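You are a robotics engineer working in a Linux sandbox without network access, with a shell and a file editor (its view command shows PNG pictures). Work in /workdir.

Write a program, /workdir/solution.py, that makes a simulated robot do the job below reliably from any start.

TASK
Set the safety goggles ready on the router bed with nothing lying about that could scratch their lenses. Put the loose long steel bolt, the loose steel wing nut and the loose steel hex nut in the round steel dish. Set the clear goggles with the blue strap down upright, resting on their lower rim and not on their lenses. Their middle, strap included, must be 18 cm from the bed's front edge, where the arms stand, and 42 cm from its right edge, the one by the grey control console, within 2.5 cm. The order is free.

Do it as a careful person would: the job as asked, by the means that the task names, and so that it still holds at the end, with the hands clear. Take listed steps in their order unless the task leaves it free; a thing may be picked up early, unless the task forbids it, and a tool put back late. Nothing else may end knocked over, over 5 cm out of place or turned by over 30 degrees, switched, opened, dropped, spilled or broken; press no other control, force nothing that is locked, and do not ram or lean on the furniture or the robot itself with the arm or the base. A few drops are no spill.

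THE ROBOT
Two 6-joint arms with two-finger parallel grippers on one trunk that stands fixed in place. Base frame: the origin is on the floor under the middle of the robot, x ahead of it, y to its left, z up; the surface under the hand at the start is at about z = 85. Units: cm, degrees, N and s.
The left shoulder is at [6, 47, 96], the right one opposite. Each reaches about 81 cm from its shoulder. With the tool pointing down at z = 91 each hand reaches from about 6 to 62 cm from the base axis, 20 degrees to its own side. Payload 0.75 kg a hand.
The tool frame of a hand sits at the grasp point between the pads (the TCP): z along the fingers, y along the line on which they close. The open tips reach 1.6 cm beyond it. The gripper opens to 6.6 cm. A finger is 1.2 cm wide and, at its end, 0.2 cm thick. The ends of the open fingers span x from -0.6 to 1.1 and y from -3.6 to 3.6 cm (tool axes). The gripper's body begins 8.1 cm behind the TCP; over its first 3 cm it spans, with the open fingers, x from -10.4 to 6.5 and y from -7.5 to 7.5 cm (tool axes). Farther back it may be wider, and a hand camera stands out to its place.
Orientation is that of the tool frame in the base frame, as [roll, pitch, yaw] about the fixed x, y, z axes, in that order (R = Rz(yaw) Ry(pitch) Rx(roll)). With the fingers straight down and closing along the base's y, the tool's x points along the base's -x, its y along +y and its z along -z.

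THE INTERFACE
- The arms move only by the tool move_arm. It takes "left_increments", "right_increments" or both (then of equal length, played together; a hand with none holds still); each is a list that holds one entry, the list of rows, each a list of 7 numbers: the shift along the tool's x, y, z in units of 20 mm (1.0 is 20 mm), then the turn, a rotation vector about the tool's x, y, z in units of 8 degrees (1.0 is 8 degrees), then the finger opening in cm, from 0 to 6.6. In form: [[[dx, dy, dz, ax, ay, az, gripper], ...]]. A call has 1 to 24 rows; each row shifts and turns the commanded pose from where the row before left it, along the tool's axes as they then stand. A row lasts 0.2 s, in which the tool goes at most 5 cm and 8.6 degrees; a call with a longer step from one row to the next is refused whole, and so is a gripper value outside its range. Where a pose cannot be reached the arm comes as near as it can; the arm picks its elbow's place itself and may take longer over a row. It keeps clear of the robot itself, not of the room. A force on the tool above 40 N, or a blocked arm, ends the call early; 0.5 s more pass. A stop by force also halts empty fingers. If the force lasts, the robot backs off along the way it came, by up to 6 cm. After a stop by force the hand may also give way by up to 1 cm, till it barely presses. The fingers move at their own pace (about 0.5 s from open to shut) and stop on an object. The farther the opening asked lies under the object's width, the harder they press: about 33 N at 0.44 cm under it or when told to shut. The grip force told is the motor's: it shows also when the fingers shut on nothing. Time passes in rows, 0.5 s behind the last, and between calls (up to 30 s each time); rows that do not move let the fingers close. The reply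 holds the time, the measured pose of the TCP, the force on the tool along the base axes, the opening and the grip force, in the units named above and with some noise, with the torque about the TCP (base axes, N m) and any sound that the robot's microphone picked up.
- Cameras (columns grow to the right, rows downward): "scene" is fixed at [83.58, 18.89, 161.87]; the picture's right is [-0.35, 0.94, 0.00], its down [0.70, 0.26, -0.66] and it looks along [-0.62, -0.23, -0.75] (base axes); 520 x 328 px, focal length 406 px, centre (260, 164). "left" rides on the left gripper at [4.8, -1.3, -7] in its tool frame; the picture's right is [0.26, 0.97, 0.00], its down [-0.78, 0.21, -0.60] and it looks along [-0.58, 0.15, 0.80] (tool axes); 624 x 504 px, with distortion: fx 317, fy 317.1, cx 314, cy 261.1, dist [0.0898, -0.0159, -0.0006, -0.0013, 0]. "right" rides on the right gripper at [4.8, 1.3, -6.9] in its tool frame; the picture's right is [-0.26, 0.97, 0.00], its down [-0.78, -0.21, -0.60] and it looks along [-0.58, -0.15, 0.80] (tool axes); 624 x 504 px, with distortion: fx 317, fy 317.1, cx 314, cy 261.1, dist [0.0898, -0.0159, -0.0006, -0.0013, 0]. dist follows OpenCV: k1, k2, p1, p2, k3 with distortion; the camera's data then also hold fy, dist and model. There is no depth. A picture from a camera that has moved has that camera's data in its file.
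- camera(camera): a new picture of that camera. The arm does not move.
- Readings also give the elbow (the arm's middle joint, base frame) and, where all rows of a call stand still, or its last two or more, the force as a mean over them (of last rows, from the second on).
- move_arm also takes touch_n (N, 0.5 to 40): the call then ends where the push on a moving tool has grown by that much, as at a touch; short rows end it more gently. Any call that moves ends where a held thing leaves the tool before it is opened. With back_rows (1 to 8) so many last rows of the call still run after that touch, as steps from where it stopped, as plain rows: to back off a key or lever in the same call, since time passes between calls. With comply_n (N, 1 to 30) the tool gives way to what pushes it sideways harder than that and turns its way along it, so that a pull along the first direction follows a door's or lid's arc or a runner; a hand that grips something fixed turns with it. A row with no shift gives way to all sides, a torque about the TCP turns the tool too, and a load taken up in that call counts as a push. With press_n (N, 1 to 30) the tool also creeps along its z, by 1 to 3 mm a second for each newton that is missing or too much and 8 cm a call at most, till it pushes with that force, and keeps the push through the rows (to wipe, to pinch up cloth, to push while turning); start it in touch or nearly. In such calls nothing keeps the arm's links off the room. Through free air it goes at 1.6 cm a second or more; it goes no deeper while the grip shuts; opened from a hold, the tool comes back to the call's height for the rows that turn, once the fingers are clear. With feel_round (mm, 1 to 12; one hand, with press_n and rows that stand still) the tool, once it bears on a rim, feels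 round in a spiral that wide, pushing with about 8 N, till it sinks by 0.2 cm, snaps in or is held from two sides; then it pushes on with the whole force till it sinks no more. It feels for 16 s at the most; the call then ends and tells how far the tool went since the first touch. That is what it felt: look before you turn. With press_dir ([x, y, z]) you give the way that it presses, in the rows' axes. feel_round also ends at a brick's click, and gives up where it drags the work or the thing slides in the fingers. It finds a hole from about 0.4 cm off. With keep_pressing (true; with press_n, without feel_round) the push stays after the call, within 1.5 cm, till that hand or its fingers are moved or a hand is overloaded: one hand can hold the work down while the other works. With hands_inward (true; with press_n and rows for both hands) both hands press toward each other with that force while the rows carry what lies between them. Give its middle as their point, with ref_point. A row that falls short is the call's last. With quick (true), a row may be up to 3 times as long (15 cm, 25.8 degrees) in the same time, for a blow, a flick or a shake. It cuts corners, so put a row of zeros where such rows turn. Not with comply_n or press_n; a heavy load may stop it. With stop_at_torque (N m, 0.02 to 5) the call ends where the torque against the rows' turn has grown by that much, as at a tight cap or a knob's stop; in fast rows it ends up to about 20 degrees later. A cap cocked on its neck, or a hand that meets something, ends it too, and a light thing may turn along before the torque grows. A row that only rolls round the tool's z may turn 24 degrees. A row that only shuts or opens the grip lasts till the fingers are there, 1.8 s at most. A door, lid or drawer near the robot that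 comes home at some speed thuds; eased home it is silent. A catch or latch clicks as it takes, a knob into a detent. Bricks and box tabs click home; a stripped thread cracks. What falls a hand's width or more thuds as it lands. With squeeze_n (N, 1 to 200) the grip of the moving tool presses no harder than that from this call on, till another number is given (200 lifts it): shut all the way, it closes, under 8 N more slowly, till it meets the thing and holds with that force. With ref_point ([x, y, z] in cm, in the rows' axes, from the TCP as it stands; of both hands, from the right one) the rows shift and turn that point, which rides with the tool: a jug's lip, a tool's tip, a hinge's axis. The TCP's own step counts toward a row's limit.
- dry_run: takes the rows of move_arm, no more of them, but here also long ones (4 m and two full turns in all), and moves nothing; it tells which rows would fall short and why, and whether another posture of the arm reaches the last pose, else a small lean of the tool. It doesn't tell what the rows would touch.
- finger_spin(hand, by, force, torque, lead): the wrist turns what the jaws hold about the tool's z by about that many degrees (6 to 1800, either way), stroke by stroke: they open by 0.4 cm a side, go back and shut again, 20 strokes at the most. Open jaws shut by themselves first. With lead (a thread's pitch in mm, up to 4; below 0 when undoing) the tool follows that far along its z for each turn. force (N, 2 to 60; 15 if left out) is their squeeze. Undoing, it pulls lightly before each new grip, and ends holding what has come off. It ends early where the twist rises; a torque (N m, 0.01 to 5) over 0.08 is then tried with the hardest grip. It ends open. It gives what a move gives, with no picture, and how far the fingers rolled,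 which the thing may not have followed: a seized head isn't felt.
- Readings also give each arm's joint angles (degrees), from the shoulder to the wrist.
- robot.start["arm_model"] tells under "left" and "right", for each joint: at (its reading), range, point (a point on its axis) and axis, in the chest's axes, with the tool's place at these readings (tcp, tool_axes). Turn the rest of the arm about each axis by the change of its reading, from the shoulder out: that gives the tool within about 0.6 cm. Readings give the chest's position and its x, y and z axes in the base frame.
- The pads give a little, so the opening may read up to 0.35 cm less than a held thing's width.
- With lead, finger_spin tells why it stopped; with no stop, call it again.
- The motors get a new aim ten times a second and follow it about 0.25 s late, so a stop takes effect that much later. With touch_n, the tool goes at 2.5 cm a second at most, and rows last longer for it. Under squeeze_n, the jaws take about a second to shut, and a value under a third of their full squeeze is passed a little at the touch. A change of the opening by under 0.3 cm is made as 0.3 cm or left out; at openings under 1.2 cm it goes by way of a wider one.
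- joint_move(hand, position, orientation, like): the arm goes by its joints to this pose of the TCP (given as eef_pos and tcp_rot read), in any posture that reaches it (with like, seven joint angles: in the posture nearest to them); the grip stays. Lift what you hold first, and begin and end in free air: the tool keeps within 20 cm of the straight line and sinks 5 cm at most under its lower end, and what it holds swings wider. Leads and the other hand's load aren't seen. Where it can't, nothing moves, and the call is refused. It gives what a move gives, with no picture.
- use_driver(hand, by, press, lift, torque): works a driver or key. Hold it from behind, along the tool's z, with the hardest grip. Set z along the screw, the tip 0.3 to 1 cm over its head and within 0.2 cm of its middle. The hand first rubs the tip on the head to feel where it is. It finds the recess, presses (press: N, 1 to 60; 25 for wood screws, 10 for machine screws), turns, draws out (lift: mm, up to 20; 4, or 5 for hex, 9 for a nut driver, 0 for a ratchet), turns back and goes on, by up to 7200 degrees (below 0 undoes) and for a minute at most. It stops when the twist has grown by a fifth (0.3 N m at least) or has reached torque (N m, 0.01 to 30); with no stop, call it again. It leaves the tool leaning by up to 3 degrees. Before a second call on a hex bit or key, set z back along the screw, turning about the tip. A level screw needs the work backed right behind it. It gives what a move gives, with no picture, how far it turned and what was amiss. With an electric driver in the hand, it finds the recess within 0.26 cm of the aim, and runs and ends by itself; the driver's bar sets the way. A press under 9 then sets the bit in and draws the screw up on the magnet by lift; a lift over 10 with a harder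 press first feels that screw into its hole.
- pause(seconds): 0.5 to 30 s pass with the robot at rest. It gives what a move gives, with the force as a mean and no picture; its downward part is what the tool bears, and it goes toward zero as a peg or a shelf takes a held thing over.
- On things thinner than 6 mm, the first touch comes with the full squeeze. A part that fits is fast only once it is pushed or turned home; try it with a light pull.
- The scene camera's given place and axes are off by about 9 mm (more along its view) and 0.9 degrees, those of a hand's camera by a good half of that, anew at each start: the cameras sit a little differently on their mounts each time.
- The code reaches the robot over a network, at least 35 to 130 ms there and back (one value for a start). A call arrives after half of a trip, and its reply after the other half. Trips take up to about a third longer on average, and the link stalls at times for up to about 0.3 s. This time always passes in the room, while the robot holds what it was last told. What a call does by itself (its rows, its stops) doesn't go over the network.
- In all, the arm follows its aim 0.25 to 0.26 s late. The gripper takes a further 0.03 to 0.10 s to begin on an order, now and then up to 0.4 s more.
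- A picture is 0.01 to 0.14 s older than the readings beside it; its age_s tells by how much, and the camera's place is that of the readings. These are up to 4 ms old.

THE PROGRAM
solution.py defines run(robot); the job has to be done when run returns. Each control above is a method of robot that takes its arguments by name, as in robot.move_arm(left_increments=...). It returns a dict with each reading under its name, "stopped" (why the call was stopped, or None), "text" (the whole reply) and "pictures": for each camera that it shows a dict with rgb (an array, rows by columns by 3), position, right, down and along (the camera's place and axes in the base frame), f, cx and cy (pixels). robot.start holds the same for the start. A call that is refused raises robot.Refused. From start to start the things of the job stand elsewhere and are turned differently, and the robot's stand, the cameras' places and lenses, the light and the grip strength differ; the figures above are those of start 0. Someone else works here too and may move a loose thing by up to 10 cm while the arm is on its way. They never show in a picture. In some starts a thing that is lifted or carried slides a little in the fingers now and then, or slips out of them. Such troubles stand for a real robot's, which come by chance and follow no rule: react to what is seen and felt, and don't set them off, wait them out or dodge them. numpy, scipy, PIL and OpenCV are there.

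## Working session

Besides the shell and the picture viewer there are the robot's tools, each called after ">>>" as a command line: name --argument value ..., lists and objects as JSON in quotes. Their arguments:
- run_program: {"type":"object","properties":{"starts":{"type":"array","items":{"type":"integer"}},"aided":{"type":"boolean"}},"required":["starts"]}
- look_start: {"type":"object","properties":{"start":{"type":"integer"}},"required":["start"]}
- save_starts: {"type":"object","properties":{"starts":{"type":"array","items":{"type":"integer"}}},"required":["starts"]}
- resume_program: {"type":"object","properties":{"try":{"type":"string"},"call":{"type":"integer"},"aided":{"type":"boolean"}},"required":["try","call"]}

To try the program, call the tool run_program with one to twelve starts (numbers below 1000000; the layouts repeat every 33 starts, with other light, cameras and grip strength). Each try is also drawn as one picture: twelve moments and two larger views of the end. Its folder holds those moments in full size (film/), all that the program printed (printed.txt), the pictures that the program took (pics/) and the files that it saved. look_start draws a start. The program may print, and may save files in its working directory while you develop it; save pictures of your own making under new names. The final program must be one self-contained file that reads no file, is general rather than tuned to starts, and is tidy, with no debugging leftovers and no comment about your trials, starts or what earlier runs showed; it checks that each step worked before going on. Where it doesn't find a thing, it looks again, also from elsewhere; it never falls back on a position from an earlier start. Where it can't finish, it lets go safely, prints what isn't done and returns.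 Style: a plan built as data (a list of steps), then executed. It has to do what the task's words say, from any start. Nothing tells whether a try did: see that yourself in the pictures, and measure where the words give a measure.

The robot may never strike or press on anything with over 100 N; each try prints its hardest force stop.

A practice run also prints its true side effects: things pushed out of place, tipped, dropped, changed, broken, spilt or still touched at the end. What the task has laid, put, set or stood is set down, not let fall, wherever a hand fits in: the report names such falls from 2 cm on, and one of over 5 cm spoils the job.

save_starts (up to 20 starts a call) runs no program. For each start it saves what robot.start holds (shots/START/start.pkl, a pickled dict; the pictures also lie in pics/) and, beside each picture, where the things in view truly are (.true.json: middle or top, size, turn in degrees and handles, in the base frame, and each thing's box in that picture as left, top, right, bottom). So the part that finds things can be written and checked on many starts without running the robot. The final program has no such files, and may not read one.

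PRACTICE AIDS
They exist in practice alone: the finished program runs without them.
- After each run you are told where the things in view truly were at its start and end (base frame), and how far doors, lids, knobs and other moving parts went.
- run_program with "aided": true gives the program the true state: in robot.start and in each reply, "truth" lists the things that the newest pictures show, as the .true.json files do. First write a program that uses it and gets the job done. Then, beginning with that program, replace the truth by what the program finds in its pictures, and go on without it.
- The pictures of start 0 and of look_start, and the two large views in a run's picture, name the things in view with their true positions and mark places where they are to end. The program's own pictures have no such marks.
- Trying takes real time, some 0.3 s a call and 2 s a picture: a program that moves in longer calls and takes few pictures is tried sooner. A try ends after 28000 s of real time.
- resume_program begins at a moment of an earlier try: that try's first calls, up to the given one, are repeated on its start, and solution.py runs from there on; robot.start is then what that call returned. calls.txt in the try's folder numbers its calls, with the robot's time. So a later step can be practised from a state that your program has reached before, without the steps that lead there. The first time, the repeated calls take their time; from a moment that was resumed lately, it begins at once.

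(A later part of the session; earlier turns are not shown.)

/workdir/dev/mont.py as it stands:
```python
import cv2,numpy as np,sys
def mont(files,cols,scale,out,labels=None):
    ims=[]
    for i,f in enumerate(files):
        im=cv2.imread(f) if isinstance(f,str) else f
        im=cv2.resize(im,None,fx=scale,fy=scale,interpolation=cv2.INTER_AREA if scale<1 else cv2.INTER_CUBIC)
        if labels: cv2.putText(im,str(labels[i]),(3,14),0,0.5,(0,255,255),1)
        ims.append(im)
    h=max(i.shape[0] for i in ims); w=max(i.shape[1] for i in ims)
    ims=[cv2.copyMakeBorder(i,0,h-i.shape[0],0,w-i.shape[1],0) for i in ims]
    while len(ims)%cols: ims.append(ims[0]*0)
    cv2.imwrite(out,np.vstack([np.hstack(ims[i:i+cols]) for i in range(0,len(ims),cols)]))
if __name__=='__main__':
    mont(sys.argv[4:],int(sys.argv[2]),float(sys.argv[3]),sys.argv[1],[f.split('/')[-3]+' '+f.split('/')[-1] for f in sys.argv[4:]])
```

View /workdir/dev/m.png

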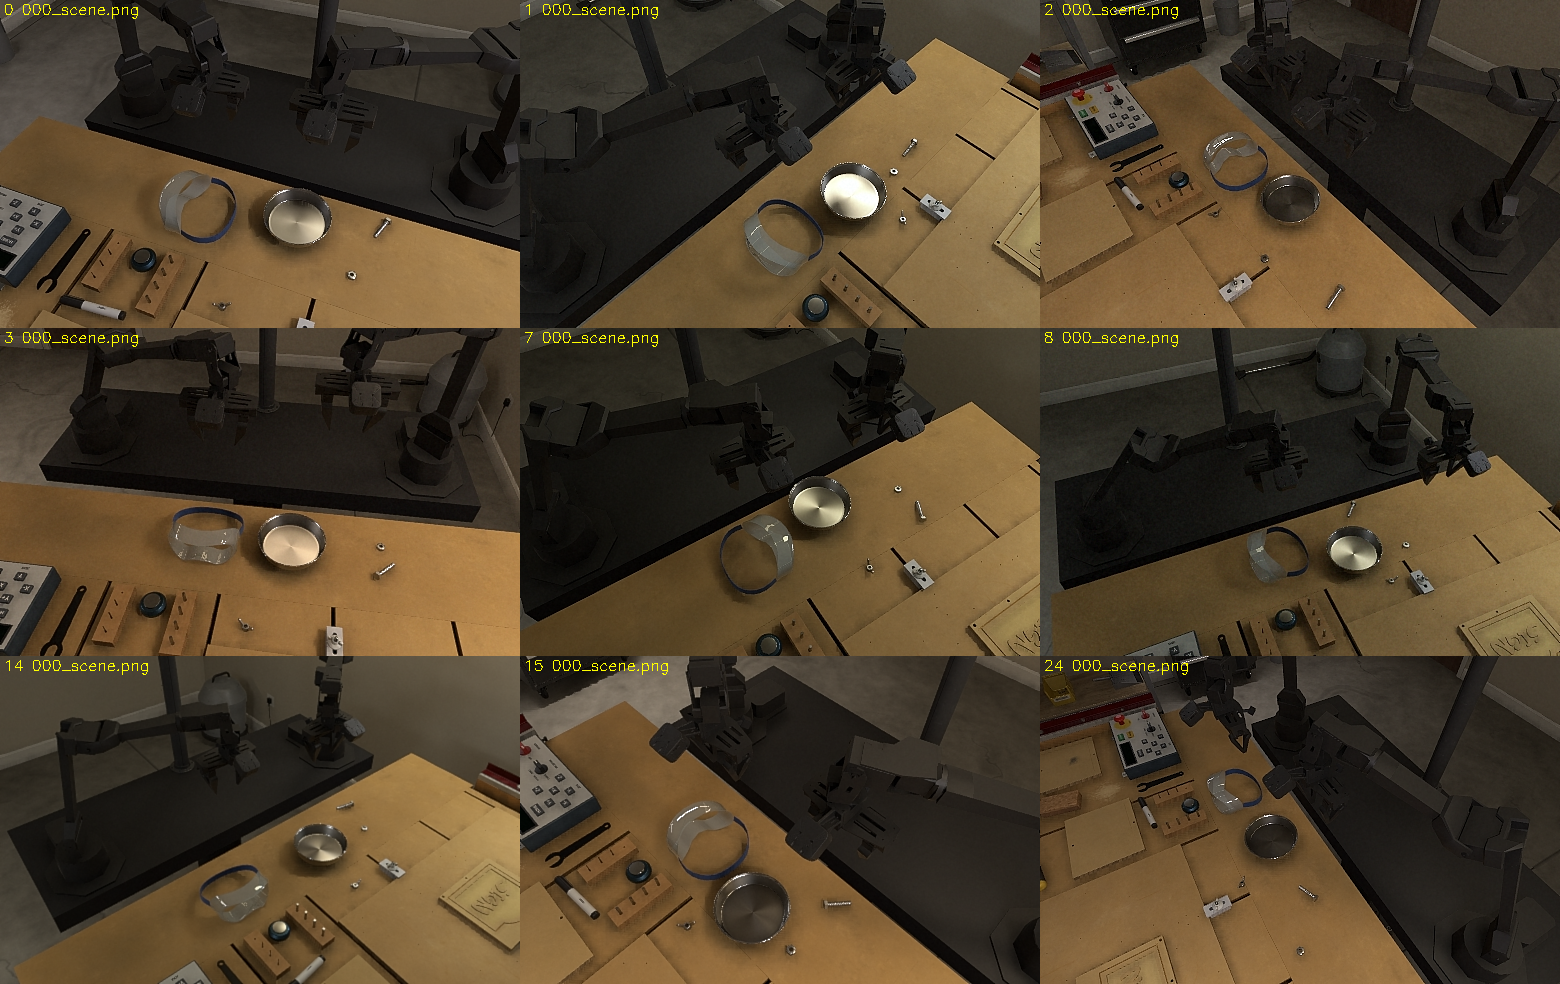

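View /workdir/dev/m2.png

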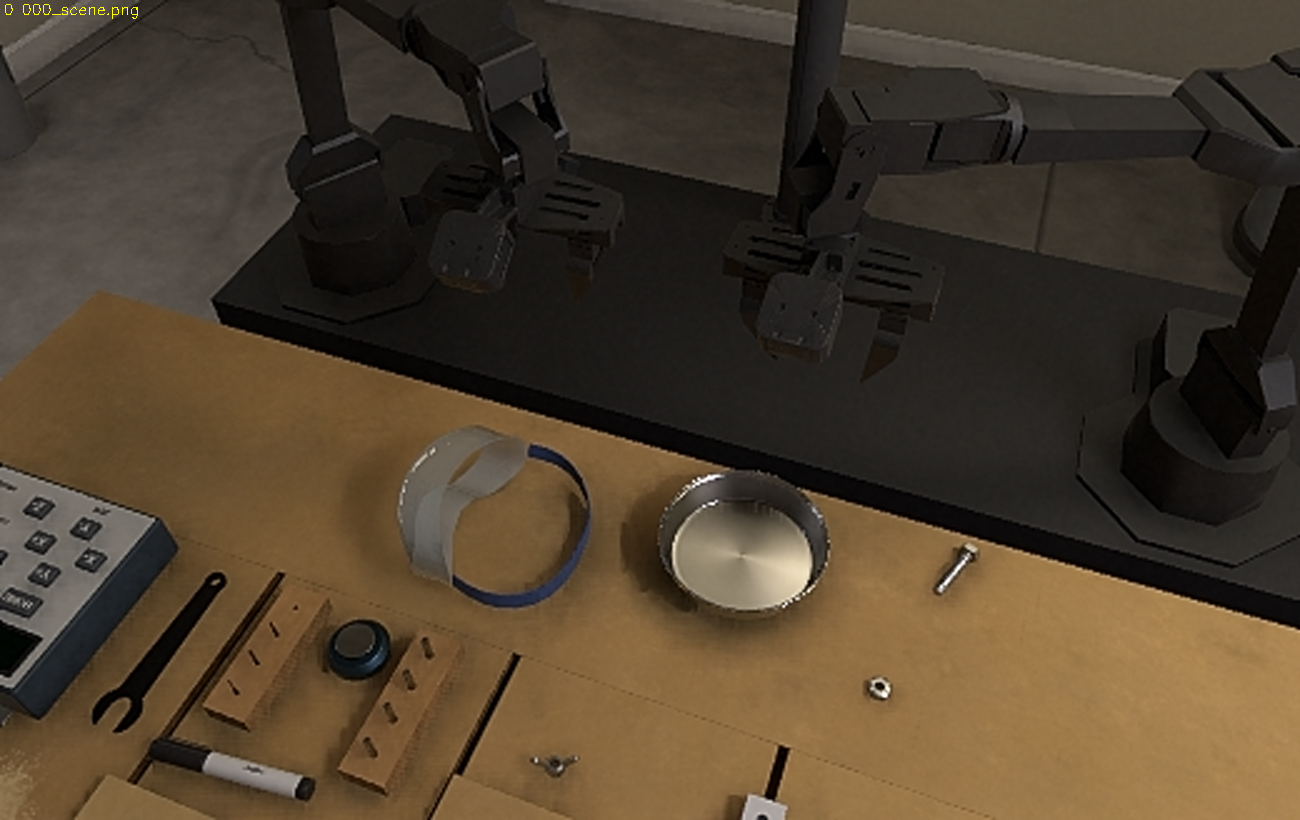

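```bash
cd /workdir && python3 dev/mont.py dev/m.png 4 0.7 shots/{1,2,3,8,14,24}/pics/000_{right,left}.png; python3 - <<'E'
import pickle,json
for s in range(0,40):
    d=pickle.load(open(f'/workdir/shots/{s}/start.pkl','rb'))
    p=d['pictures']
    print(s,d['left_eef_pos'],d['right_eef_pos'],d['left_tcp_rot'],p['scene']['position'],p['scene']['f'],p['scene']['rgb'].shape[:2],p['left']['f'],p['left']['cx'],p['left']['rgb'].shape[:2])
E
```

```text
0 [26.46, 11.9, 107.74] [26.71, -11.31, 107.82] [179.4, -0.4, 179.9] [ 83.58  18.89 161.87] 406.0 (328, 520) 317.0 314.0 (504, 624)
1 [30.72, 17.65, 107.81] [28.15, -6.93, 107.66] [179.5, -0.5, 180.0] [ 63.11 -36.27 171.55] 421.7 (328, 520) 317.0 314.0 (504, 624)
2 [30.17, 18.67, 107.76] [28.51, -5.46, 107.59] [179.4, -0.5, -180.0] [ 70.72  54.62 158.82] 352.3 (328, 520) 317.0 314.0 (504, 624)
3 [28.08, 21.67, 112.18] [28.74, -3.99, 107.62] [179.4, -0.4, 179.9] [ 96.06  11.53 158.86] 407.2 (328, 520) 317.0 314.0 (504, 624)
4 [34.88, 23.16, 107.82] [28.3, -6.5, 107.64] [179.5, -0.5, 179.9] [-14.56  32.41 166.75] 442.2 (328, 520) 317.0 314.0 (504, 624)
5 [26.13, 12.58, 107.79] [26.67, -11.41, 107.78] [179.5, -0.3, 179.8] [ 79.37  31.73 155.77] 381.0 (328, 520) 317.0 314.0 (504, 624)
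6 [27.16, 10.38, 110.39] [26.65, -11.49, 107.77] [179.3, -0.4, -180.0] [ 68.5  -44.82 163.53] 402.4 (328, 520) 317.0 314.0 (504, 624)
7 [30.73, 17.75, 107.77] [28.03, -7.55, 107.76] [179.4, -0.5, 180.0] [ 70.51 -28.02 170.97] 415.1 (328, 520) 317.0 314.0 (504, 624)
8 [41.7, 36.71, 107.85] [28.96, -1.91, 107.66] [179.7, -0.5, 179.9] [103.04 -26.8  184.12] 450.6 (328, 520) 317.0 314.0 (504, 624)
9 [31.12, 17.01, 107.77] [28.35, -6.24, 107.72] [179.4, -0.4, 179.9] [123.9   37.78 164.94] 450.6 (328, 520) 317.0 314.0 (504, 624)
10 [26.67, 11.54, 107.82] [26.13, -12.65, 110.5] [179.5, -0.3, -180.0] [ 86.22  20.68 157.65] 422.1 (328, 520) 317.0 314.0 (504, 624)
11 [30.74, 17.64, 107.84] [28.03, -7.43, 107.64] [179.6, -0.4, 180.0] [ 71.61 -29.03 163.52] 399.9 (328, 520) 317.0 314.0 (504, 624)
12 [29.73, 19.23, 110.83] [26.68, -11.35, 111.36] [179.5, -0.6, -180.0] [100.43  29.46 147.45] 450.6 (328, 520) 317.0 314.0 (504, 624)
13 [31.53, 16.13, 110.38] [27.1, -10.46, 111.01] [179.6, -0.4, 179.9] [ 81.33 -20.72 166.95] 428.7 (328, 520) 317.0 314.0 (504, 624)
14 [30.93, 17.38, 107.88] [26.79, -11.26, 107.77] [179.4, -0.2, -179.9] [103.68 -60.64 174.72] 450.6 (328, 520) 317.0 314.0 (504, 624)
15 [27.57, 8.96, 107.69] [31.08, -17.02, 107.88] [179.3, -0.5, -180.0] [ 61.5   28.54 164.62] 415.1 (328, 520) 317.0 314.0 (504, 624)
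16 [28.02, 7.65, 107.69] [26.02, -12.76, 112.82] [179.3, -0.4, -180.0] [ 95.61  30.65 142.09] 450.6 (328, 520) 317.0 314.0 (504, 624)
17 [27.13, 10.3, 107.77] [27.28, -9.85, 107.79] [179.4, -0.3, 179.9] [ 76.18   7.55 168.44] 437.6 (328, 520) 317.0 314.0 (504, 624)
18 [30.41, 18.27, 110.53] [27.44, -9.44, 110.19] [179.4, -0.5, -180.0] [ 59.74  54.22 154.51] 405.6 (328, 520) 317.0 314.0 (504, 624)
19 [31.55, 16.25, 111.2] [27.75, -8.49, 107.69] [179.4, -0.5, 179.9] [ 77.23  31.42 156.43] 398.8 (328, 520) 317.0 314.0 (504, 624)
20 [27.67, 8.83, 107.74] [26.0, -12.97, 107.73] [179.3, -0.4, -180.0] [ 80.12 -38.13 151.2 ] 416.0 (328, 520) 317.0 314.0 (504, 624)
21 [28.6, 20.93, 113.37] [28.5, -5.58, 107.62] [179.5, -0.4, -180.0] [ 88.52  33.44 146.49] 440.4 (328, 520) 317.0 314.0 (504, 624)
22 [26.53, 11.93, 112.14] [27.92, -8.05, 111.52] [179.4, -0.3, 180.0] [ 86.84   8.58 160.96] 419.6 (328, 520) 317.0 314.0 (504, 624)
23 [30.2, 18.52, 107.8] [27.86, -8.09, 107.69] [179.5, -0.5, 180.0] [ 92.2  -22.75 142.04] 445.8 (328, 520) 317.0 314.0 (504, 624)
24 [27.85, 8.28, 110.65] [34.65, -23.53, 107.8] [179.3, -0.3, -180.0] [ 53.78  45.83 165.09] 328.7 (328, 520) 317.0 314.0 (504, 624)
25 [26.21, 12.57, 107.77] [27.57, -9.0, 107.69] [179.3, -0.3, 179.9] [ 65.07 -38.5  170.92] 383.2 (328, 520) 317.0 314.0 (504, 624)
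26 [26.63, 11.64, 107.69] [26.56, -11.7, 107.76] [179.2, -0.4, 179.9] [ 74.28  15.35 169.33] 382.1 (328, 520) 317.0 314.0 (504, 624)
27 [35.1, 22.81, 107.82] [28.19, -6.85, 107.7] [179.6, -0.5, 179.9] [ 84.2  -33.32 160.39] 441.9 (328, 520) 317.0 314.0 (504, 624)
28 [31.01, 17.19, 110.43] [28.49, -5.43, 107.67] [179.5, -0.4, 179.9] [104.41  13.01 148.16] 450.6 (328, 520) 317.0 314.0 (504, 624)
29 [30.34, 18.34, 107.83] [28.82, -2.99, 107.62] [179.4, -0.4, 179.9] [ 84.92  45.02 148.91] 389.1 (328, 520) 317.0 314.0 (504, 624)
30 [27.22, 10.09, 107.77] [26.8, -11.2, 107.71] [179.3, -0.4, 180.0] [ 77.98 -44.93 156.27] 427.6 (328, 520) 317.0 314.0 (504, 624)
31 [35.39, 22.39, 107.83] [27.74, -8.49, 107.73] [179.6, -0.4, 179.9] [ 90.42   6.36 154.14] 386.7 (328, 520) 317.0 314.0 (504, 624)
32 [27.36, 9.72, 110.57] [27.27, -9.87, 107.79] [179.4, -0.4, 179.9] [ 62.02  56.89 142.21] 433.8 (328, 520) 317.0 314.0 (504, 624)
33 [26.05, 12.82, 107.79] [26.86, -10.98, 109.9] [179.4, -0.4, 179.9] [ 92.16 -24.81 151.78] 401.4 (328, 520) 317.0 314.0 (504, 624)
34 [30.04, 18.75, 110.29] [27.8, -8.29, 107.67] [179.5, -0.5, 179.9] [ 87.79  49.09 146.89] 443.6 (328, 520) 317.0 314.0 (504, 624)
35 [35.25, 22.56, 107.78] [27.89, -8.16, 107.64] [179.6, -0.4, 180.0] [ 99.11  20.51 153.51] 443.1 (328, 520) 317.0 314.0 (504, 624)
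36 [29.08, 20.3, 114.41] [28.65, -4.36, 107.62] [179.5, -0.4, 180.0] [101.92 -15.36 149.32] 424.5 (328, 520) 317.0 314.0 (504, 624)
37 [26.31, 12.27, 107.79] [27.78, -8.46, 107.68] [179.4, -0.3, 179.9] [ 75.23  35.89 167.75] 357.6 (328, 520) 317.0 314.0 (504, 624)
38 [26.42, 11.94, 107.78] [27.89, -8.18, 107.67] [179.5, -0.5, 179.8] [ 83.25  50.87 190.39] 450.6 (328, 520) 317.0 314.0 (504, 624)
39 [31.73, 15.84, 107.74] [26.37, -12.16, 107.8] [179.4, -0.5, -180.0] [ 92.89 -10.88 153.94] 450.6 (328, 520) 317.0 314.0 (504, 624)
```

View /workdir/dev/m.png

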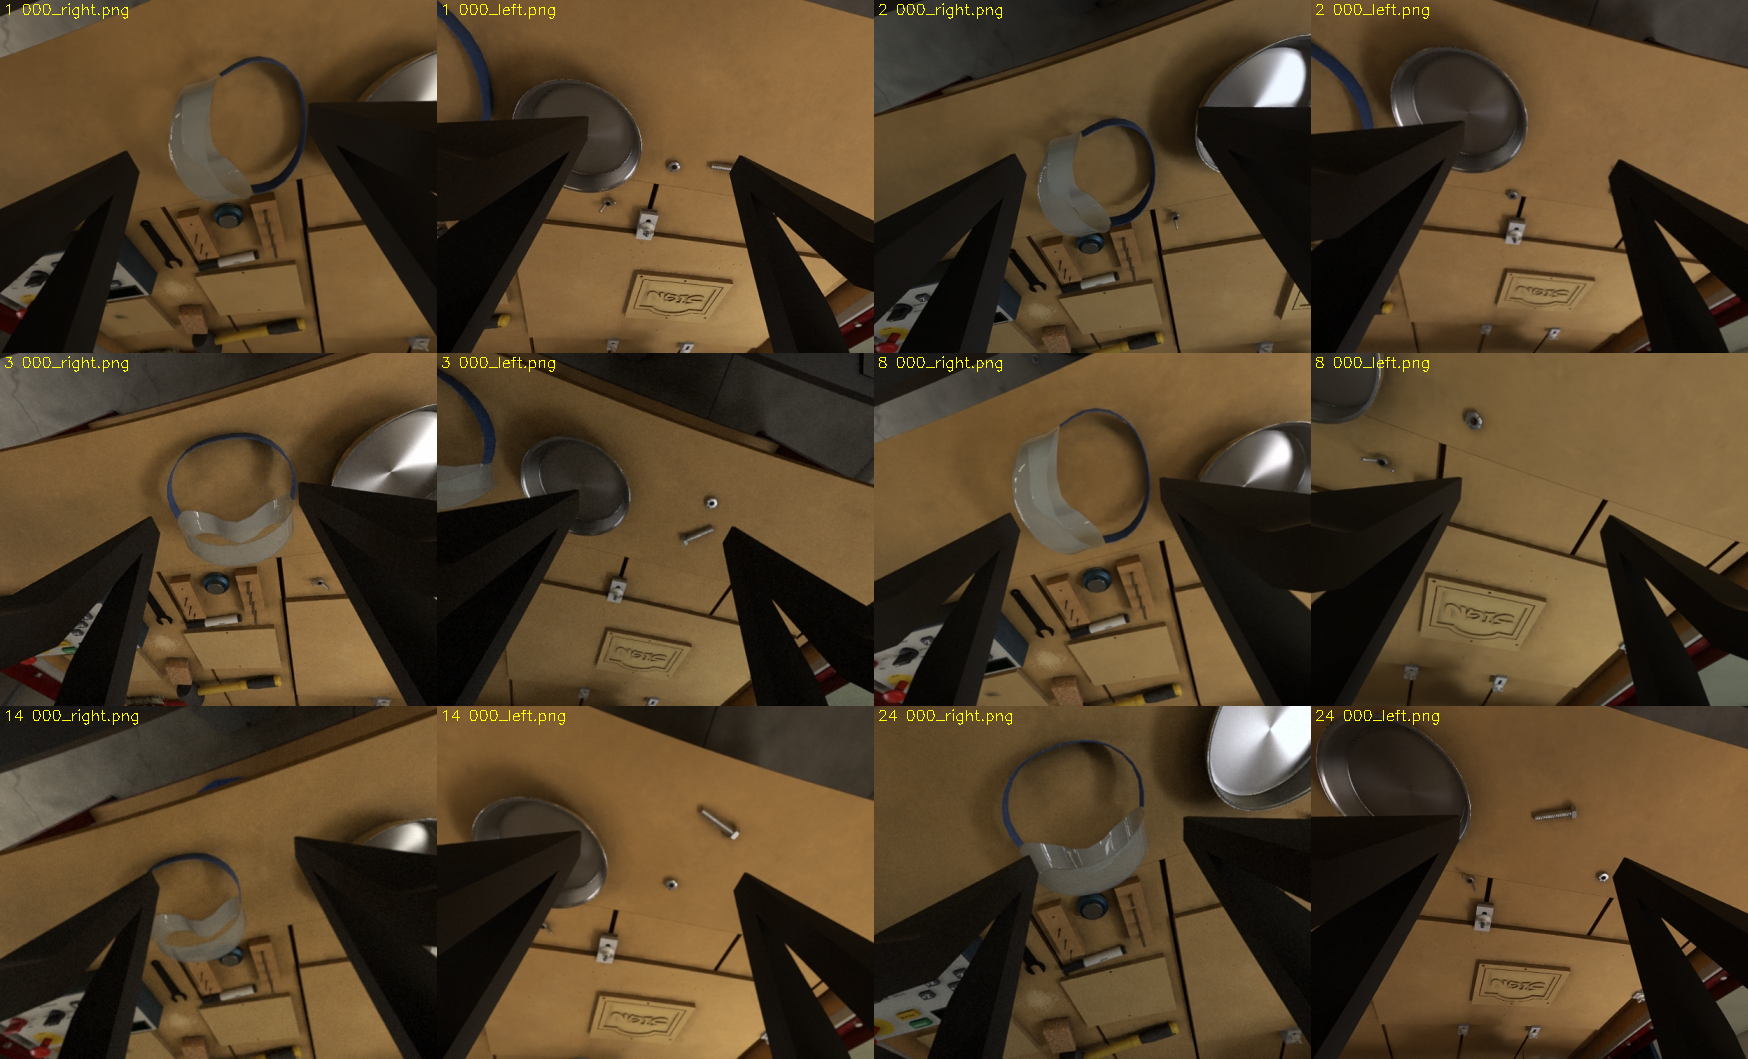

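```bash
cd /workdir && cat > dev/geo.py <<'E'
import numpy as np, cv2, pickle, json
def proj(p,P):
    P=np.asarray(P,float); d=P-np.array(p['position'])
    z=d@np.array(p['along']); x=d@np.array(p['right'])/z; y=d@np.array(p['down'])/z
    if 'dist' in p:
        k1,k2,p1,p2,k3=p['dist']; r=x*x+y*y; s=1+k1*r+k2*r*r+k3*r**3
        bad=r>3
        x,y=x*s+2*p1*x*y+p2*(r+2*x*x), y*s+p1*(r+2*y*y)+2*p2*x*y
        x=np.where(bad,-9,x)
    u=p['cx']+p['f']*x; v=p['cy']+p.get('fy',p['f'])*y
    u=np.where(z>0,u,-1e4)
    return np.stack([u,v],-1)
def ortho(p,x0=10,x1=90,y0=-95,y1=80,res=0.125,z=85):
    X,Y=np.meshgrid(np.arange(x1,x0,-res),np.arange(y1,y0,-res),indexing='ij')
    uv=proj(p,np.stack([X,Y,X*0+z],-1)).astype(np.float32)
    im=cv2.remap(p['rgb'],uv[...,0],uv[...,1],cv2.INTER_LINEAR)[...,::-1].copy()
    for x in range(int(np.ceil(x0/10)*10),x1,10):
        r=int((x1-x)/res); cv2.line(im,(0,r),(12,r),(0,255,0)); cv2.putText(im,str(x),(14,r+4),0,.4,(0,255,0))
    for y in range(int(np.ceil(y0/10)*10),y1,10):
        c=int((y1-y)/res); cv2.line(im,(c,0),(c,10),(0,255,0)); cv2.putText(im,str(y),(c-10,22),0,.4,(0,255,0))
        for x in range(int(np.ceil(x0/10)*10),x1,10):
            cv2.circle(im,(c,int((x1-x)/res)),1,(0,255,0),-1)
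    return im
def load(s): return pickle.load(open(f'/workdir/shots/{s}/start.pkl','rb'))
def truth(s):
    th={}
    for c in ['scene','left','right']:
        for t in json.load(open(f'/workdir/shots/{s}/pics/000_{c}.true.json'))['things']:
            th[(t['name'],tuple(t.get('centre',t.get('top'))))]=t
    return list(th.values())
E
cd dev; python3 - <<'E'
from geo import *
cv2.imwrite('m.png',np.vstack([ortho(load(s)['pictures']['scene']) for s in (0,2)]))
for s in (2,24):
  for t in truth(s): print({k:v for k,v in t.items() if k!='box'})
  break
E
```

```text
{'name': 'bolt', 'centre': [45.7, 36.7, 85.9], 'size': [5.8, 2.0, 1.7], 'yaw': 13.0, 'tilt': 0, 'foot_top_z': [85.0, 86.7]}
{'name': 'steel parts dish', 'centre': [38.3, 11.9, 87.1], 'size': [15.0, 14.6, 4.2], 'yaw': 77.0, 'tilt': 0, 'foot_top_z': [85.0, 89.2]}
{'name': 'wing nut', 'centre': [54.8, 2.1, 86.0], 'size': [3.8, 1.2, 1.9], 'yaw': 174.0, 'tilt': 0, 'foot_top_z': [85.0, 86.9]}
{'name': 'nut', 'centre': [52.1, 20.0, 85.4], 'size': [1.9, 1.6, 0.8], 'yaw': -82.0, 'tilt': 0, 'foot_top_z': [85.0, 85.8]}
{'name': 'safety goggles', 'centre': [42.0, -8.0, 88.7], 'size': [16.4, 15.9, 7.6], 'yaw': 0.0, 'tilt': 1, 'foot_top_z': [84.9, 92.6]}
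{'name': 'router bed front strip', 'top': [39.8, 6.0, 85.0], 'size': [124.0, 25.0], 'yaw': -90.0}
{'name': 'locating pin', 'centre': [56.0, -7.5, 87.6], 'size': [0.6, 0.6, 4.0], 'yaw': -90.0, 'tilt': 0, 'foot_top_z': [85.6, 89.6]}
{'name': 'tool setter pad', 'centre': [57.0, -14.0, 86.8], 'moves': 'slides', 'axis': [0.0, 0.0, -1.0], 'now': -0.0, 'shut_open': [0.0, 0.3]}
{'name': 'wing nut', 'centre': [60.9, 22.1, 87.6], 'size': [2.9, 2.7, 1.3], 'yaw': -90.0, 'tilt': 0, 'foot_top_z': [86.9, 88.2]}
{'name': 'locating pin', 'centre': [59.0, -7.5, 87.6], 'size': [0.6, 0.6, 4.0], 'yaw': -90.0, 'tilt': 0, 'foot_top_z': [85.6, 89.6]}
{'name': 'tool setter', 'centre': [57.0, -14.0, 85.8], 'size': [5.4, 5.4, 1.6], 'yaw': -90.0, 'tilt': 0, 'foot_top_z': [85.0, 86.6]}
{'name': 'hold-down clamp', 'centre': [61.1, 22.1, 86.0], 'size': [3.0, 6.6, 2.0], 'yaw': 91.0, 'tilt': 0, 'foot_top_z': [85.0, 86.9]}
{'name': 'clamp bolt', 'centre': [60.9, 22.1, 86.3], 'size': [1.8, 2.2, 5.4], 'yaw': -90.0, 'tilt': 0, 'foot_top_z': [83.6, 88.9]}
{'name': 'pin block', 'centre': [60.5, -7.5, 86.0], 'size': [4.0, 13.0, 2.0], 'yaw': -90.0, 'tilt': 0, 'foot_top_z': [85.0, 87.0]}
{'name': 'locating pin', 'centre': [62.0, -7.5, 87.6], 'size': [0.6, 0.6, 4.0], 'yaw': -90.0, 'tilt': 0, 'foot_top_z': [85.6, 89.6]}
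{'name': 'engraving router bit', 'centre': [58.8, -20.5, 87.3], 'size': [0.3, 0.3, 3.8], 'yaw': -90.0, 'tilt': 180, 'foot_top_z': [85.4, 89.2]}
```

View /workdir/dev/m.png

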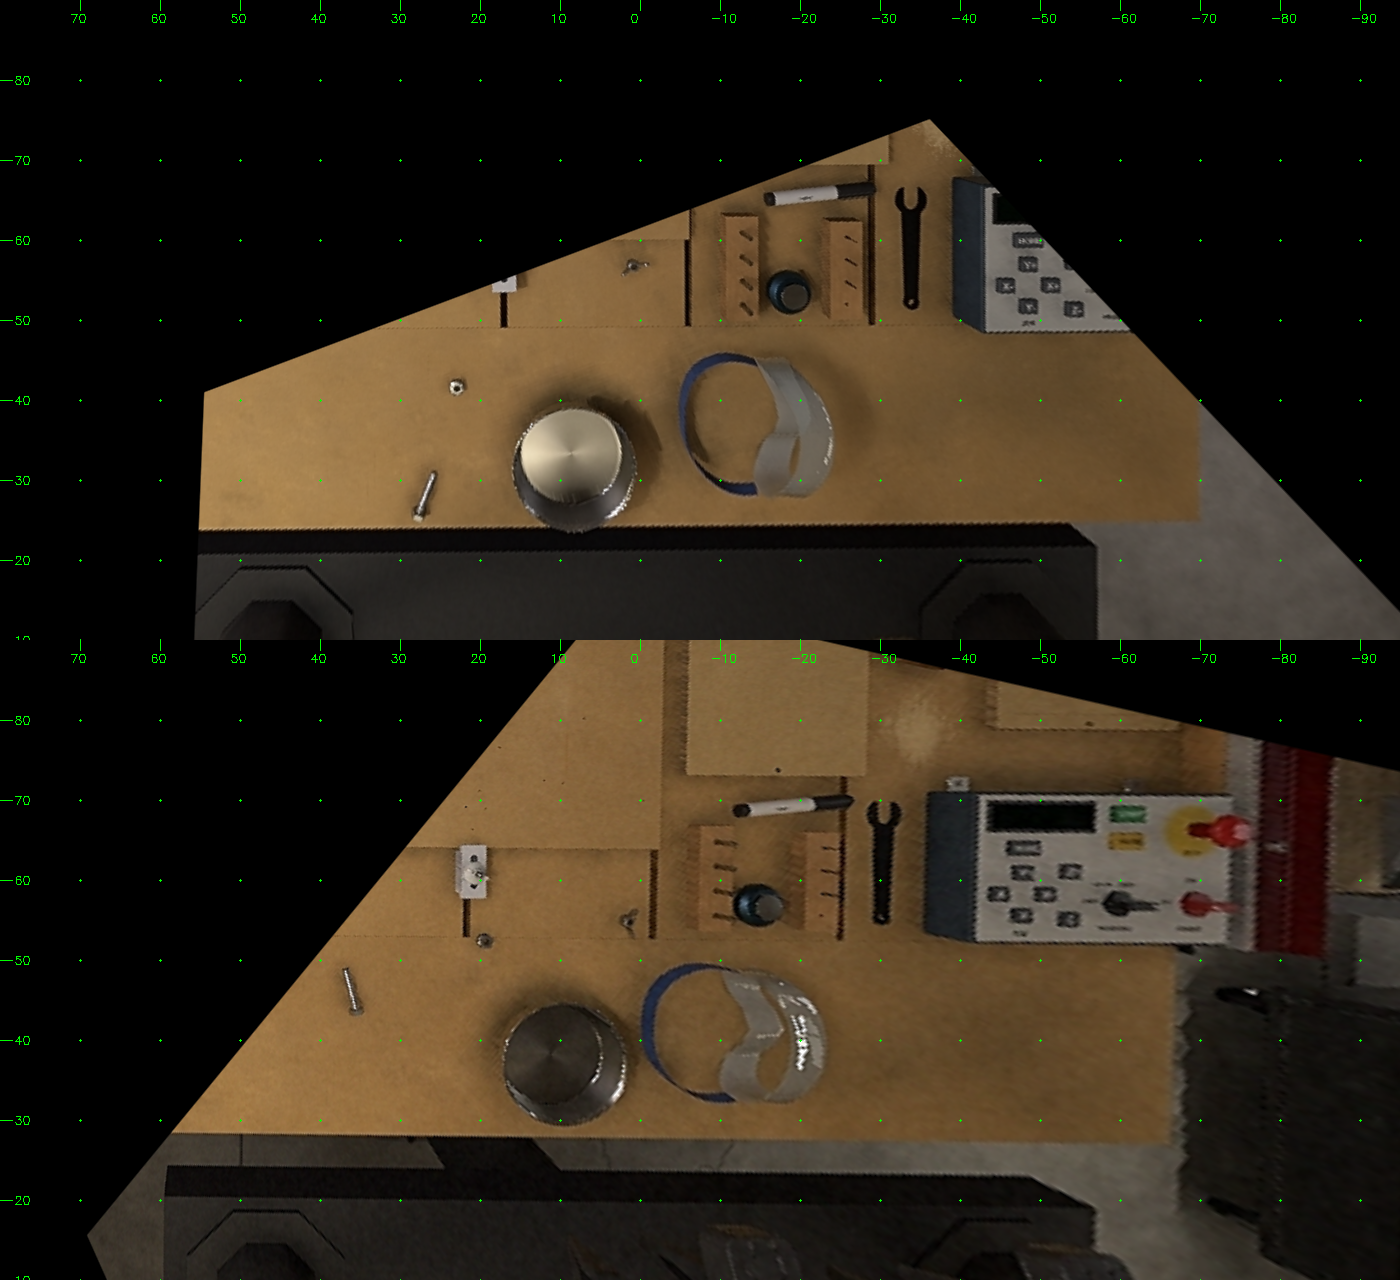

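>>> look_start --start 24

```text
time_s: 0.0
left_eef_pos: [27.85, 8.28, 110.65]
left_tcp_rot: [179.3, -0.3, -180.0]
left_ft_force: [0.1, -0.1, -0.3]
left_moment: [0.01, 0.02, 0.04]
left_finger_gap: 6.6
left_grasp_force: 0.1
left_joint angles: [60.6, 20.3, 0.0, 53.2, 0.0, 107.4, 60.5]
left_elbow: [13.91, 33.08, 122.12]
right_eef_pos: [34.65, -23.53, 107.8]
right_tcp_rot: [-179.4, -0.4, -179.9]
right_ft_force: [0.2, 0.5, -0.2]
right_moment: [0.02, -0.07, -0.03]
right_finger_gap: 6.6
right_grasp_force: 0.0
right_joint angles: [39.4, 2.6, 0.0, 83.4, -0.2, 94.6, 39.2]
right_elbow: [11.7, -42.41, 125.7]
chest position: [-0.01, -0.0, 96.0]
chest axes: [[1.0, 0.0, 0.0], [0.0, 1.0, 0.0], [0.0, 0.0, 1.0]]
pictures: runs/003_start24/pics/000_scene.png, runs/003_start24/pics/000_right.png, runs/003_start24/pics/000_left.png
```

```bash
cd /workdir && python3 dev/mont.py dev/m.png 2 1.4 runs/003_start24/pics/000_{scene,right}.png
```

```text
(no output)
```

View /workdir/dev/m.png

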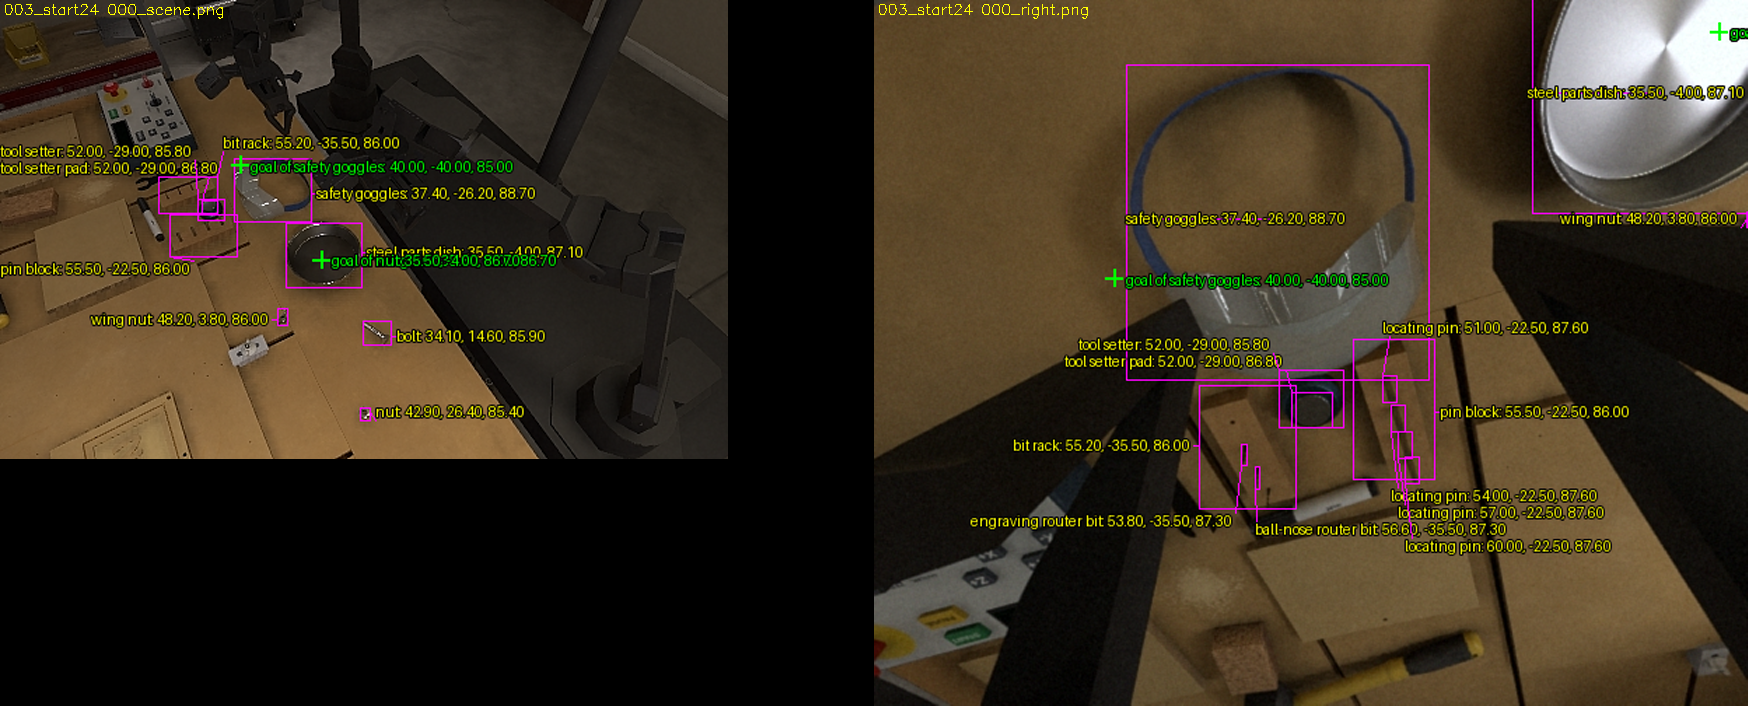

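```bash
cd /workdir && cat > dev/lib0.py <<'E'
import numpy as np, pickle, time
from scipy.spatial.transform import Rotation as Rot
DOWN=np.diag([-1.,1.,-1.])
def ori(yaw=0,pitch=0,roll=0):
    return Rot.from_euler('ZYX',[yaw,pitch,roll],degrees=True).as_matrix()@DOWN
LOG=[]
class Arm:
    def __init__(s,robot,side):
        s.robot,s.side=robot,side; s.take(robot.start); s.cp,s.cR=s.p.copy(),s.R.copy(); s.g=6.6
    def take(s,r):
        s.r=r; s.p=np.array(r[s.side+'_eef_pos']); s.R=Rot.from_euler('xyz',r[s.side+'_tcp_rot'],degrees=True).as_matrix()
    def go(s,p=None,R=None,g=None,step=3.,turn=8.,hold=0,**kw):
        p=s.cp if p is None else np.array(p,float); R=s.cR if R is None else R; g=s.g if g is None else g
        rv=Rot.from_matrix(s.cR.T@R).as_rotvec(degrees=True)
        n=int(max(1,np.ceil(np.linalg.norm(p-s.cp)/step),np.ceil(np.linalg.norm(rv)/turn)))
        rows=[];Rc=s.cR
        for i in range(n):
            rows.append([*(Rc.T@(p-s.cp)/n/2),*(rv/n/8),g]); Rc=Rc@Rot.from_rotvec(rv/n,degrees=True).as_matrix()
        rows+=[[0,0,0,0,0,0,g]]*hold
        for i in range(0,len(rows),24):
            s.take(s.robot.move_arm(**{s.side+'_increments':[[list(map(float,r)) for r in rows[i:i+24]]]},**kw))
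            if s.r['stopped']: break
        s.cp,s.cR,s.g=p,R,g
        s.show()
        return s.r
    def show(s):
        print(s.side[0],'t',s.r['time_s'],'cmd',s.cp.round(2),'err',(s.p-s.cp).round(2),Rot.from_matrix(s.R@s.cR.T).as_rotvec(degrees=True).round(1),'F',s.r[s.side+'_ft_force'],'gap',s.r[s.side+'_finger_gap'],s.r[s.side+'_grasp_force'],s.r['stopped'],list(s.r['pictures']))
    def snap(s,cam=None,tag=''):
        cam=cam or s.side
        r=s.robot.camera(camera=cam); r=dict(r); r['tag']=tag; r['cam']=cam; r['last']={k:v for k,v in s.r.items() if k not in('pictures','truth')}; LOG.append(r); return r
def dump(robot):
    pickle.dump((dict(robot.start),LOG),open('log.pkl','wb'))
E
cat dev/lib0.py > solution.py; cat >> solution.py <<'E'
def run(robot):
    L,Rr=Arm(robot,'left'),Arm(robot,'right')
    try:
        for i in range(3): L.go()
        print(L.r['text'])
        r=L.snap(); print(r.keys()); print(r['text'])
        L.go([30,20,108],ori()); L.snap()
        L.go(g=0,hold=4); L.snap()
        L.go(g=3.5,hold=4); L.snap()
        L.go([30,20,112],ori(0,25),g=6.6); L.snap()
        L.go([40,20,100],ori(-45,0)); L.snap()
        L.go([40,25,100],ori(-90,0)); L.snap()
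        L.go([40,35,90],ori(0,0),g=3.5); L.snap()
        for z in np.arange(88.5,85,-0.4):
            L.go([40,35,z],hold=2)
        L.snap()
        L.go([40,35,90])
        r=L.go([40,35,85],step=.3,touch_n=5); print(r['text'])
        for i in range(3): L.go()
        L.go([40,35,95])
        Rr.go([30,-13,106],ori()); Rr.snap()
        Rr.go([36,-25,102],ori(90)); Rr.snap()
        Rr.go([36,-32,92],ori(90,-35)); Rr.snap()
        Rr.go([36,-25,108],ori(90,0));
        Rr.go([36,-13,110],ori(90,25)); Rr.snap()
        Rr.go([22,-13,100],ori(0,0)); 
        Rr.go([22,-13,92],ori(0,-30)); Rr.snap()
        Rr.go([25,-20,105],ori(0,0)); 
        Rr.go([30,-60,108],ori(0,20)); Rr.snap()
        Rr.go([26,-70,95],ori(0,0)); Rr.snap()
    finally:
        dump(robot)
E
```

```text
(no output)
```

>>> run_program --starts '[0]' --aided true

```text
start 0: the program ran to its end; ended at 52 s after 51 calls; force stops 0; side effects: none; picture: runs/004_start0/film.png
truly, at the start (base frame, cm): bolt middle [26.8, 27.0, 85.9], turned -24.0 degrees; steel parts dish middle [32.2, 8.8, 87.1], turned 82.0 degrees; wing nut middle [55.4, 0.7, 86.0], turned -67.0 degrees; nut middle [40.2, 23.1, 85.4], turned 39.0 degrees; safety goggles middle [37.0, -13.0, 88.7], turned 0.0 degrees; router bed front strip top [34.8, 1.0, 85.0], turned -90.0 degrees; locating pin middle [51.0, -12.5, 87.6], turned -90.0 degrees; tool setter pad middle [52.0, -19.0, 86.8], slid to -0.0 (shut 0.0, open 0.3); locating pin middle [54.0, -12.5, 87.6], turned -90.0 degrees; tool setter middle [52.0, -19.0, 85.8], turned -90.0 degrees; wing nut middle [55.9, 17.1, 87.6], turned -90.0 degrees; pin block middle [55.5, -12.5, 86.0], turned -90.0 degrees; locating pin middle [57.0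, -12.5, 87.6], turned -90.0 degrees; engraving router bit middle [53.8, -25.5, 87.3], turned -90.0 degrees; hold-down clamp middle [56.1, 17.1, 86.0], turned 91.0 degrees; clamp bolt middle [55.9, 17.1, 86.3], turned -90.0 degrees
truly, at the end (base frame, cm): bolt middle [26.8, 27.0, 85.9], turned -24.0 degrees; steel parts dish middle [32.2, 8.8, 87.1], turned 82.0 degrees; wing nut middle [55.4, 0.7, 86.0], turned -67.0 degrees; nut middle [40.2, 23.1, 85.4], turned 39.0 degrees; safety goggles middle [37.0, -13.0, 88.7], turned 0.0 degrees; router bed front strip top [34.8, 1.0, 85.0], turned -90.0 degrees; hold-down clamp middle [56.1, 17.1, 86.0], turned 91.0 degrees; power switch middle [53.5, -65.5, 90.9], turned to 0.0 degrees (shut 0.0, open 90.0); program dial middle [53.5, -56.5, 90.9], turned to 180.0 degrees (shut 0.0, open 180.0); down jog key middle [51.6, -50.8, 90.3], slid to -0.0 (shut 0.0, open 0.3); forward jog key middle [52.0, -45.3, 90.3], slid to -0.0 (shut 0.0, open 0.3); right jog key middle [54.5, -48.0, 90.3], slid to -0.0 (shut 0.0, open 0.3); pause key middle [60.8, -57.2, 90.3], slid to -0.0 (shut 0.0, open 0.3); left jog key middle [54.5, -42.6, 90.3], slid to -0.0 (shut 0.0, open 0.3); back jog key middle [57.0, -45.3, 90.3], slid to -0.0 (shut 0.0, open 0.3); home key middle [59.9, -45.3, 90.3], slid to -0.0 (shut 0.0, open 0.3)
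truly, parts that move: tool setter pad slides from 0 (shut) to 3 (open) mm: -0 at the start, -0 to -0 on the way, -0 at the end; left jog key slides from 0 (shut) to 3 (open) mm: -0 at the start, -0 to -0 on the way, -0 at the end; forward jog key slides from 0 (shut) to 3 (open) mm: -0 at the start, -0 to -0 on the way, -0 at the end; right jog key slides from 0 (shut) to 3 (open) mm: -0 at the start, -0 to -0 on the way, -0 at the end; down jog key slides from 0 (shut) to 3 (open) mm: -0 at the start, -0 to -0 on the way, -0 at the end; back jog key slides from 0 (shut) to 3 (open) mm: -0 at the start, -0 to -0 on the way, -0 at the end; program dial turns from 0 (shut) to 180 (open) degrees: 180 at the start, 180 to 180 on the way, 180 at the end; emergency stop button slides from 0 (shut) to 8 (open) mm: 0 at the start, 0 to 0 on the way, 0 at the end
the commanded pose now lies on the row's line, as far along as the tool got []
time_s: 28.2
left_eef_pos: [39.91, 34.8, 89.02]
left_tcp_rot: [-179.4, -1.0, 179.9]
left_ft_force: [6.8, -2.9, 2.5]
left_moment: [0.21, 0.34, -0.05]
left_finger_gap: 3.5
left_grasp_force: 0.0
left_joint angles: [19.3, 9.3, 0.0, 112.1, 1.0, 59.4, 18.6]
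left_elbow: [16.1, 43.5, 124.61]
right_eef_pos: [26.71, -11.3, 107.82]
right_tcp_rot: [-179.5, -0.2, 180.0]
right_ft_force: [4.2, 7.3, 5.1]
right_moment: [-0.41, 0.14, -0.02]
right_finger_gap: 6.6
right_grasp_force: 0.1
right_joint angles: [59.9, 11.3, 0.0, 72.0, -0.1, 97.3, 59.9]
right_elbow: [11.9, -36.89, 124.3]
left joints allow a turn about the tool's z of: [190.0, -150.0]
chest position: [-0.0, -0.0, 96.01]
chest axes: [[1.0, 0.0, 0.0], [0.0, 1.0, 0.0], [0.0, 0.0, 1.0]]
stopped in row 4 (left hand): the force on the tool changed by as much as was asked; the commanded pose now lies on the row's line, as far along as the tool got
l t 29.0 cmd [40. 35. 85.] err [-0.03 -0.23  4.  ] [-0.7  0.8 -0.1] F [6.8, -3.4, 2.7] gap 3.5 0.0 None []
l t 29.7 cmd [40. 35. 85.] err [-0.03 -0.23  4.  ] [-0.7  0.8 -0.1] F [7.0, -4.0, 1.6] gap 3.5 0.0 None []
l t 30.5 cmd [40. 35. 85.] err [-0.03 -0.23  4.  ] [-0.7  0.8 -0.1] F [6.5, -2.7, 2.2] gap 3.5 0.2 None []
l t 31.8 cmd [40. 35. 95.] err [-0.11 -0.05  2.95] [-0.3  1.8  0. ] F [0.0, -0.7, -8.4] gap 3.5 0.1 None []
r t 32.7 cmd [ 30. -13. 106.] err [-0.12  0.06  0.38] [ 0.1 -0.1  0.1] F [3.3, 6.2, 7.7] gap 6.6 0.1 None []
r t 35.8 cmd [ 36. -25. 102.] err [ 0.02  0.18 -0.55] [-0.3  1.1 -0.3] F [13.1, 11.1, 4.1] gap 6.6 0.1 None []
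r t 37.3 cmd [ 36. -32.  92.] err [0.   0.25 0.62] [ 0.6 -0.6  0.9] F [1.3, -1.1, 6.7] gap 6.6 0.0 None []
r t 39.1 cmd [ 36. -25. 108.] err [-0.04 -0.15 -0.04] [1.  0.1 0. ] F [-10.8, -8.2, -7.8] gap 6.6 0.1 None []
r t 40.7 cmd [ 36. -13. 110.] err [ 0.   -2.   -0.16] [ 4.8 -0.2 -0.1] F [-15.8, -22.1, -14.7] gap 6.6 0.0 None []
r t 43.8 cmd [ 22. -13. 100.] err [ 0.05 -1.16 -0.86] [3.5 0.4 0.2] F [8.4, 13.6, 2.5] gap 6.6 0.1 None []
r t 45.1 cmd [ 22. -13.  92.] err [ 0.09 -0.63  0.31] [ 5.  -0.1 -0.7] F [-0.2, 2.1, 5.7] gap 6.6 0.0 None []
r t 46.9 cmd [ 25. -20. 105.] err [-0.22 -1.52 -1.83] [3.6 0.1 0.3] F [1.2, 0.4, -9.1] gap 6.6 0.0 None []
r t 50.2 cmd [ 30. -60. 108.] err [-0.26 -1.52 -4.44] [ 5.6 -0.4  0.1] F [-12.0, 6.1, -7.2] gap 6.6 0.1 None []
r t 52.0 cmd [ 26. -70.  95.] err [ 0.17 -0.56 -4.77] [ 5.2 -0.3  0.2] F [1.5, -1.6, 6.5] gap 6.6 0.0 None []
```

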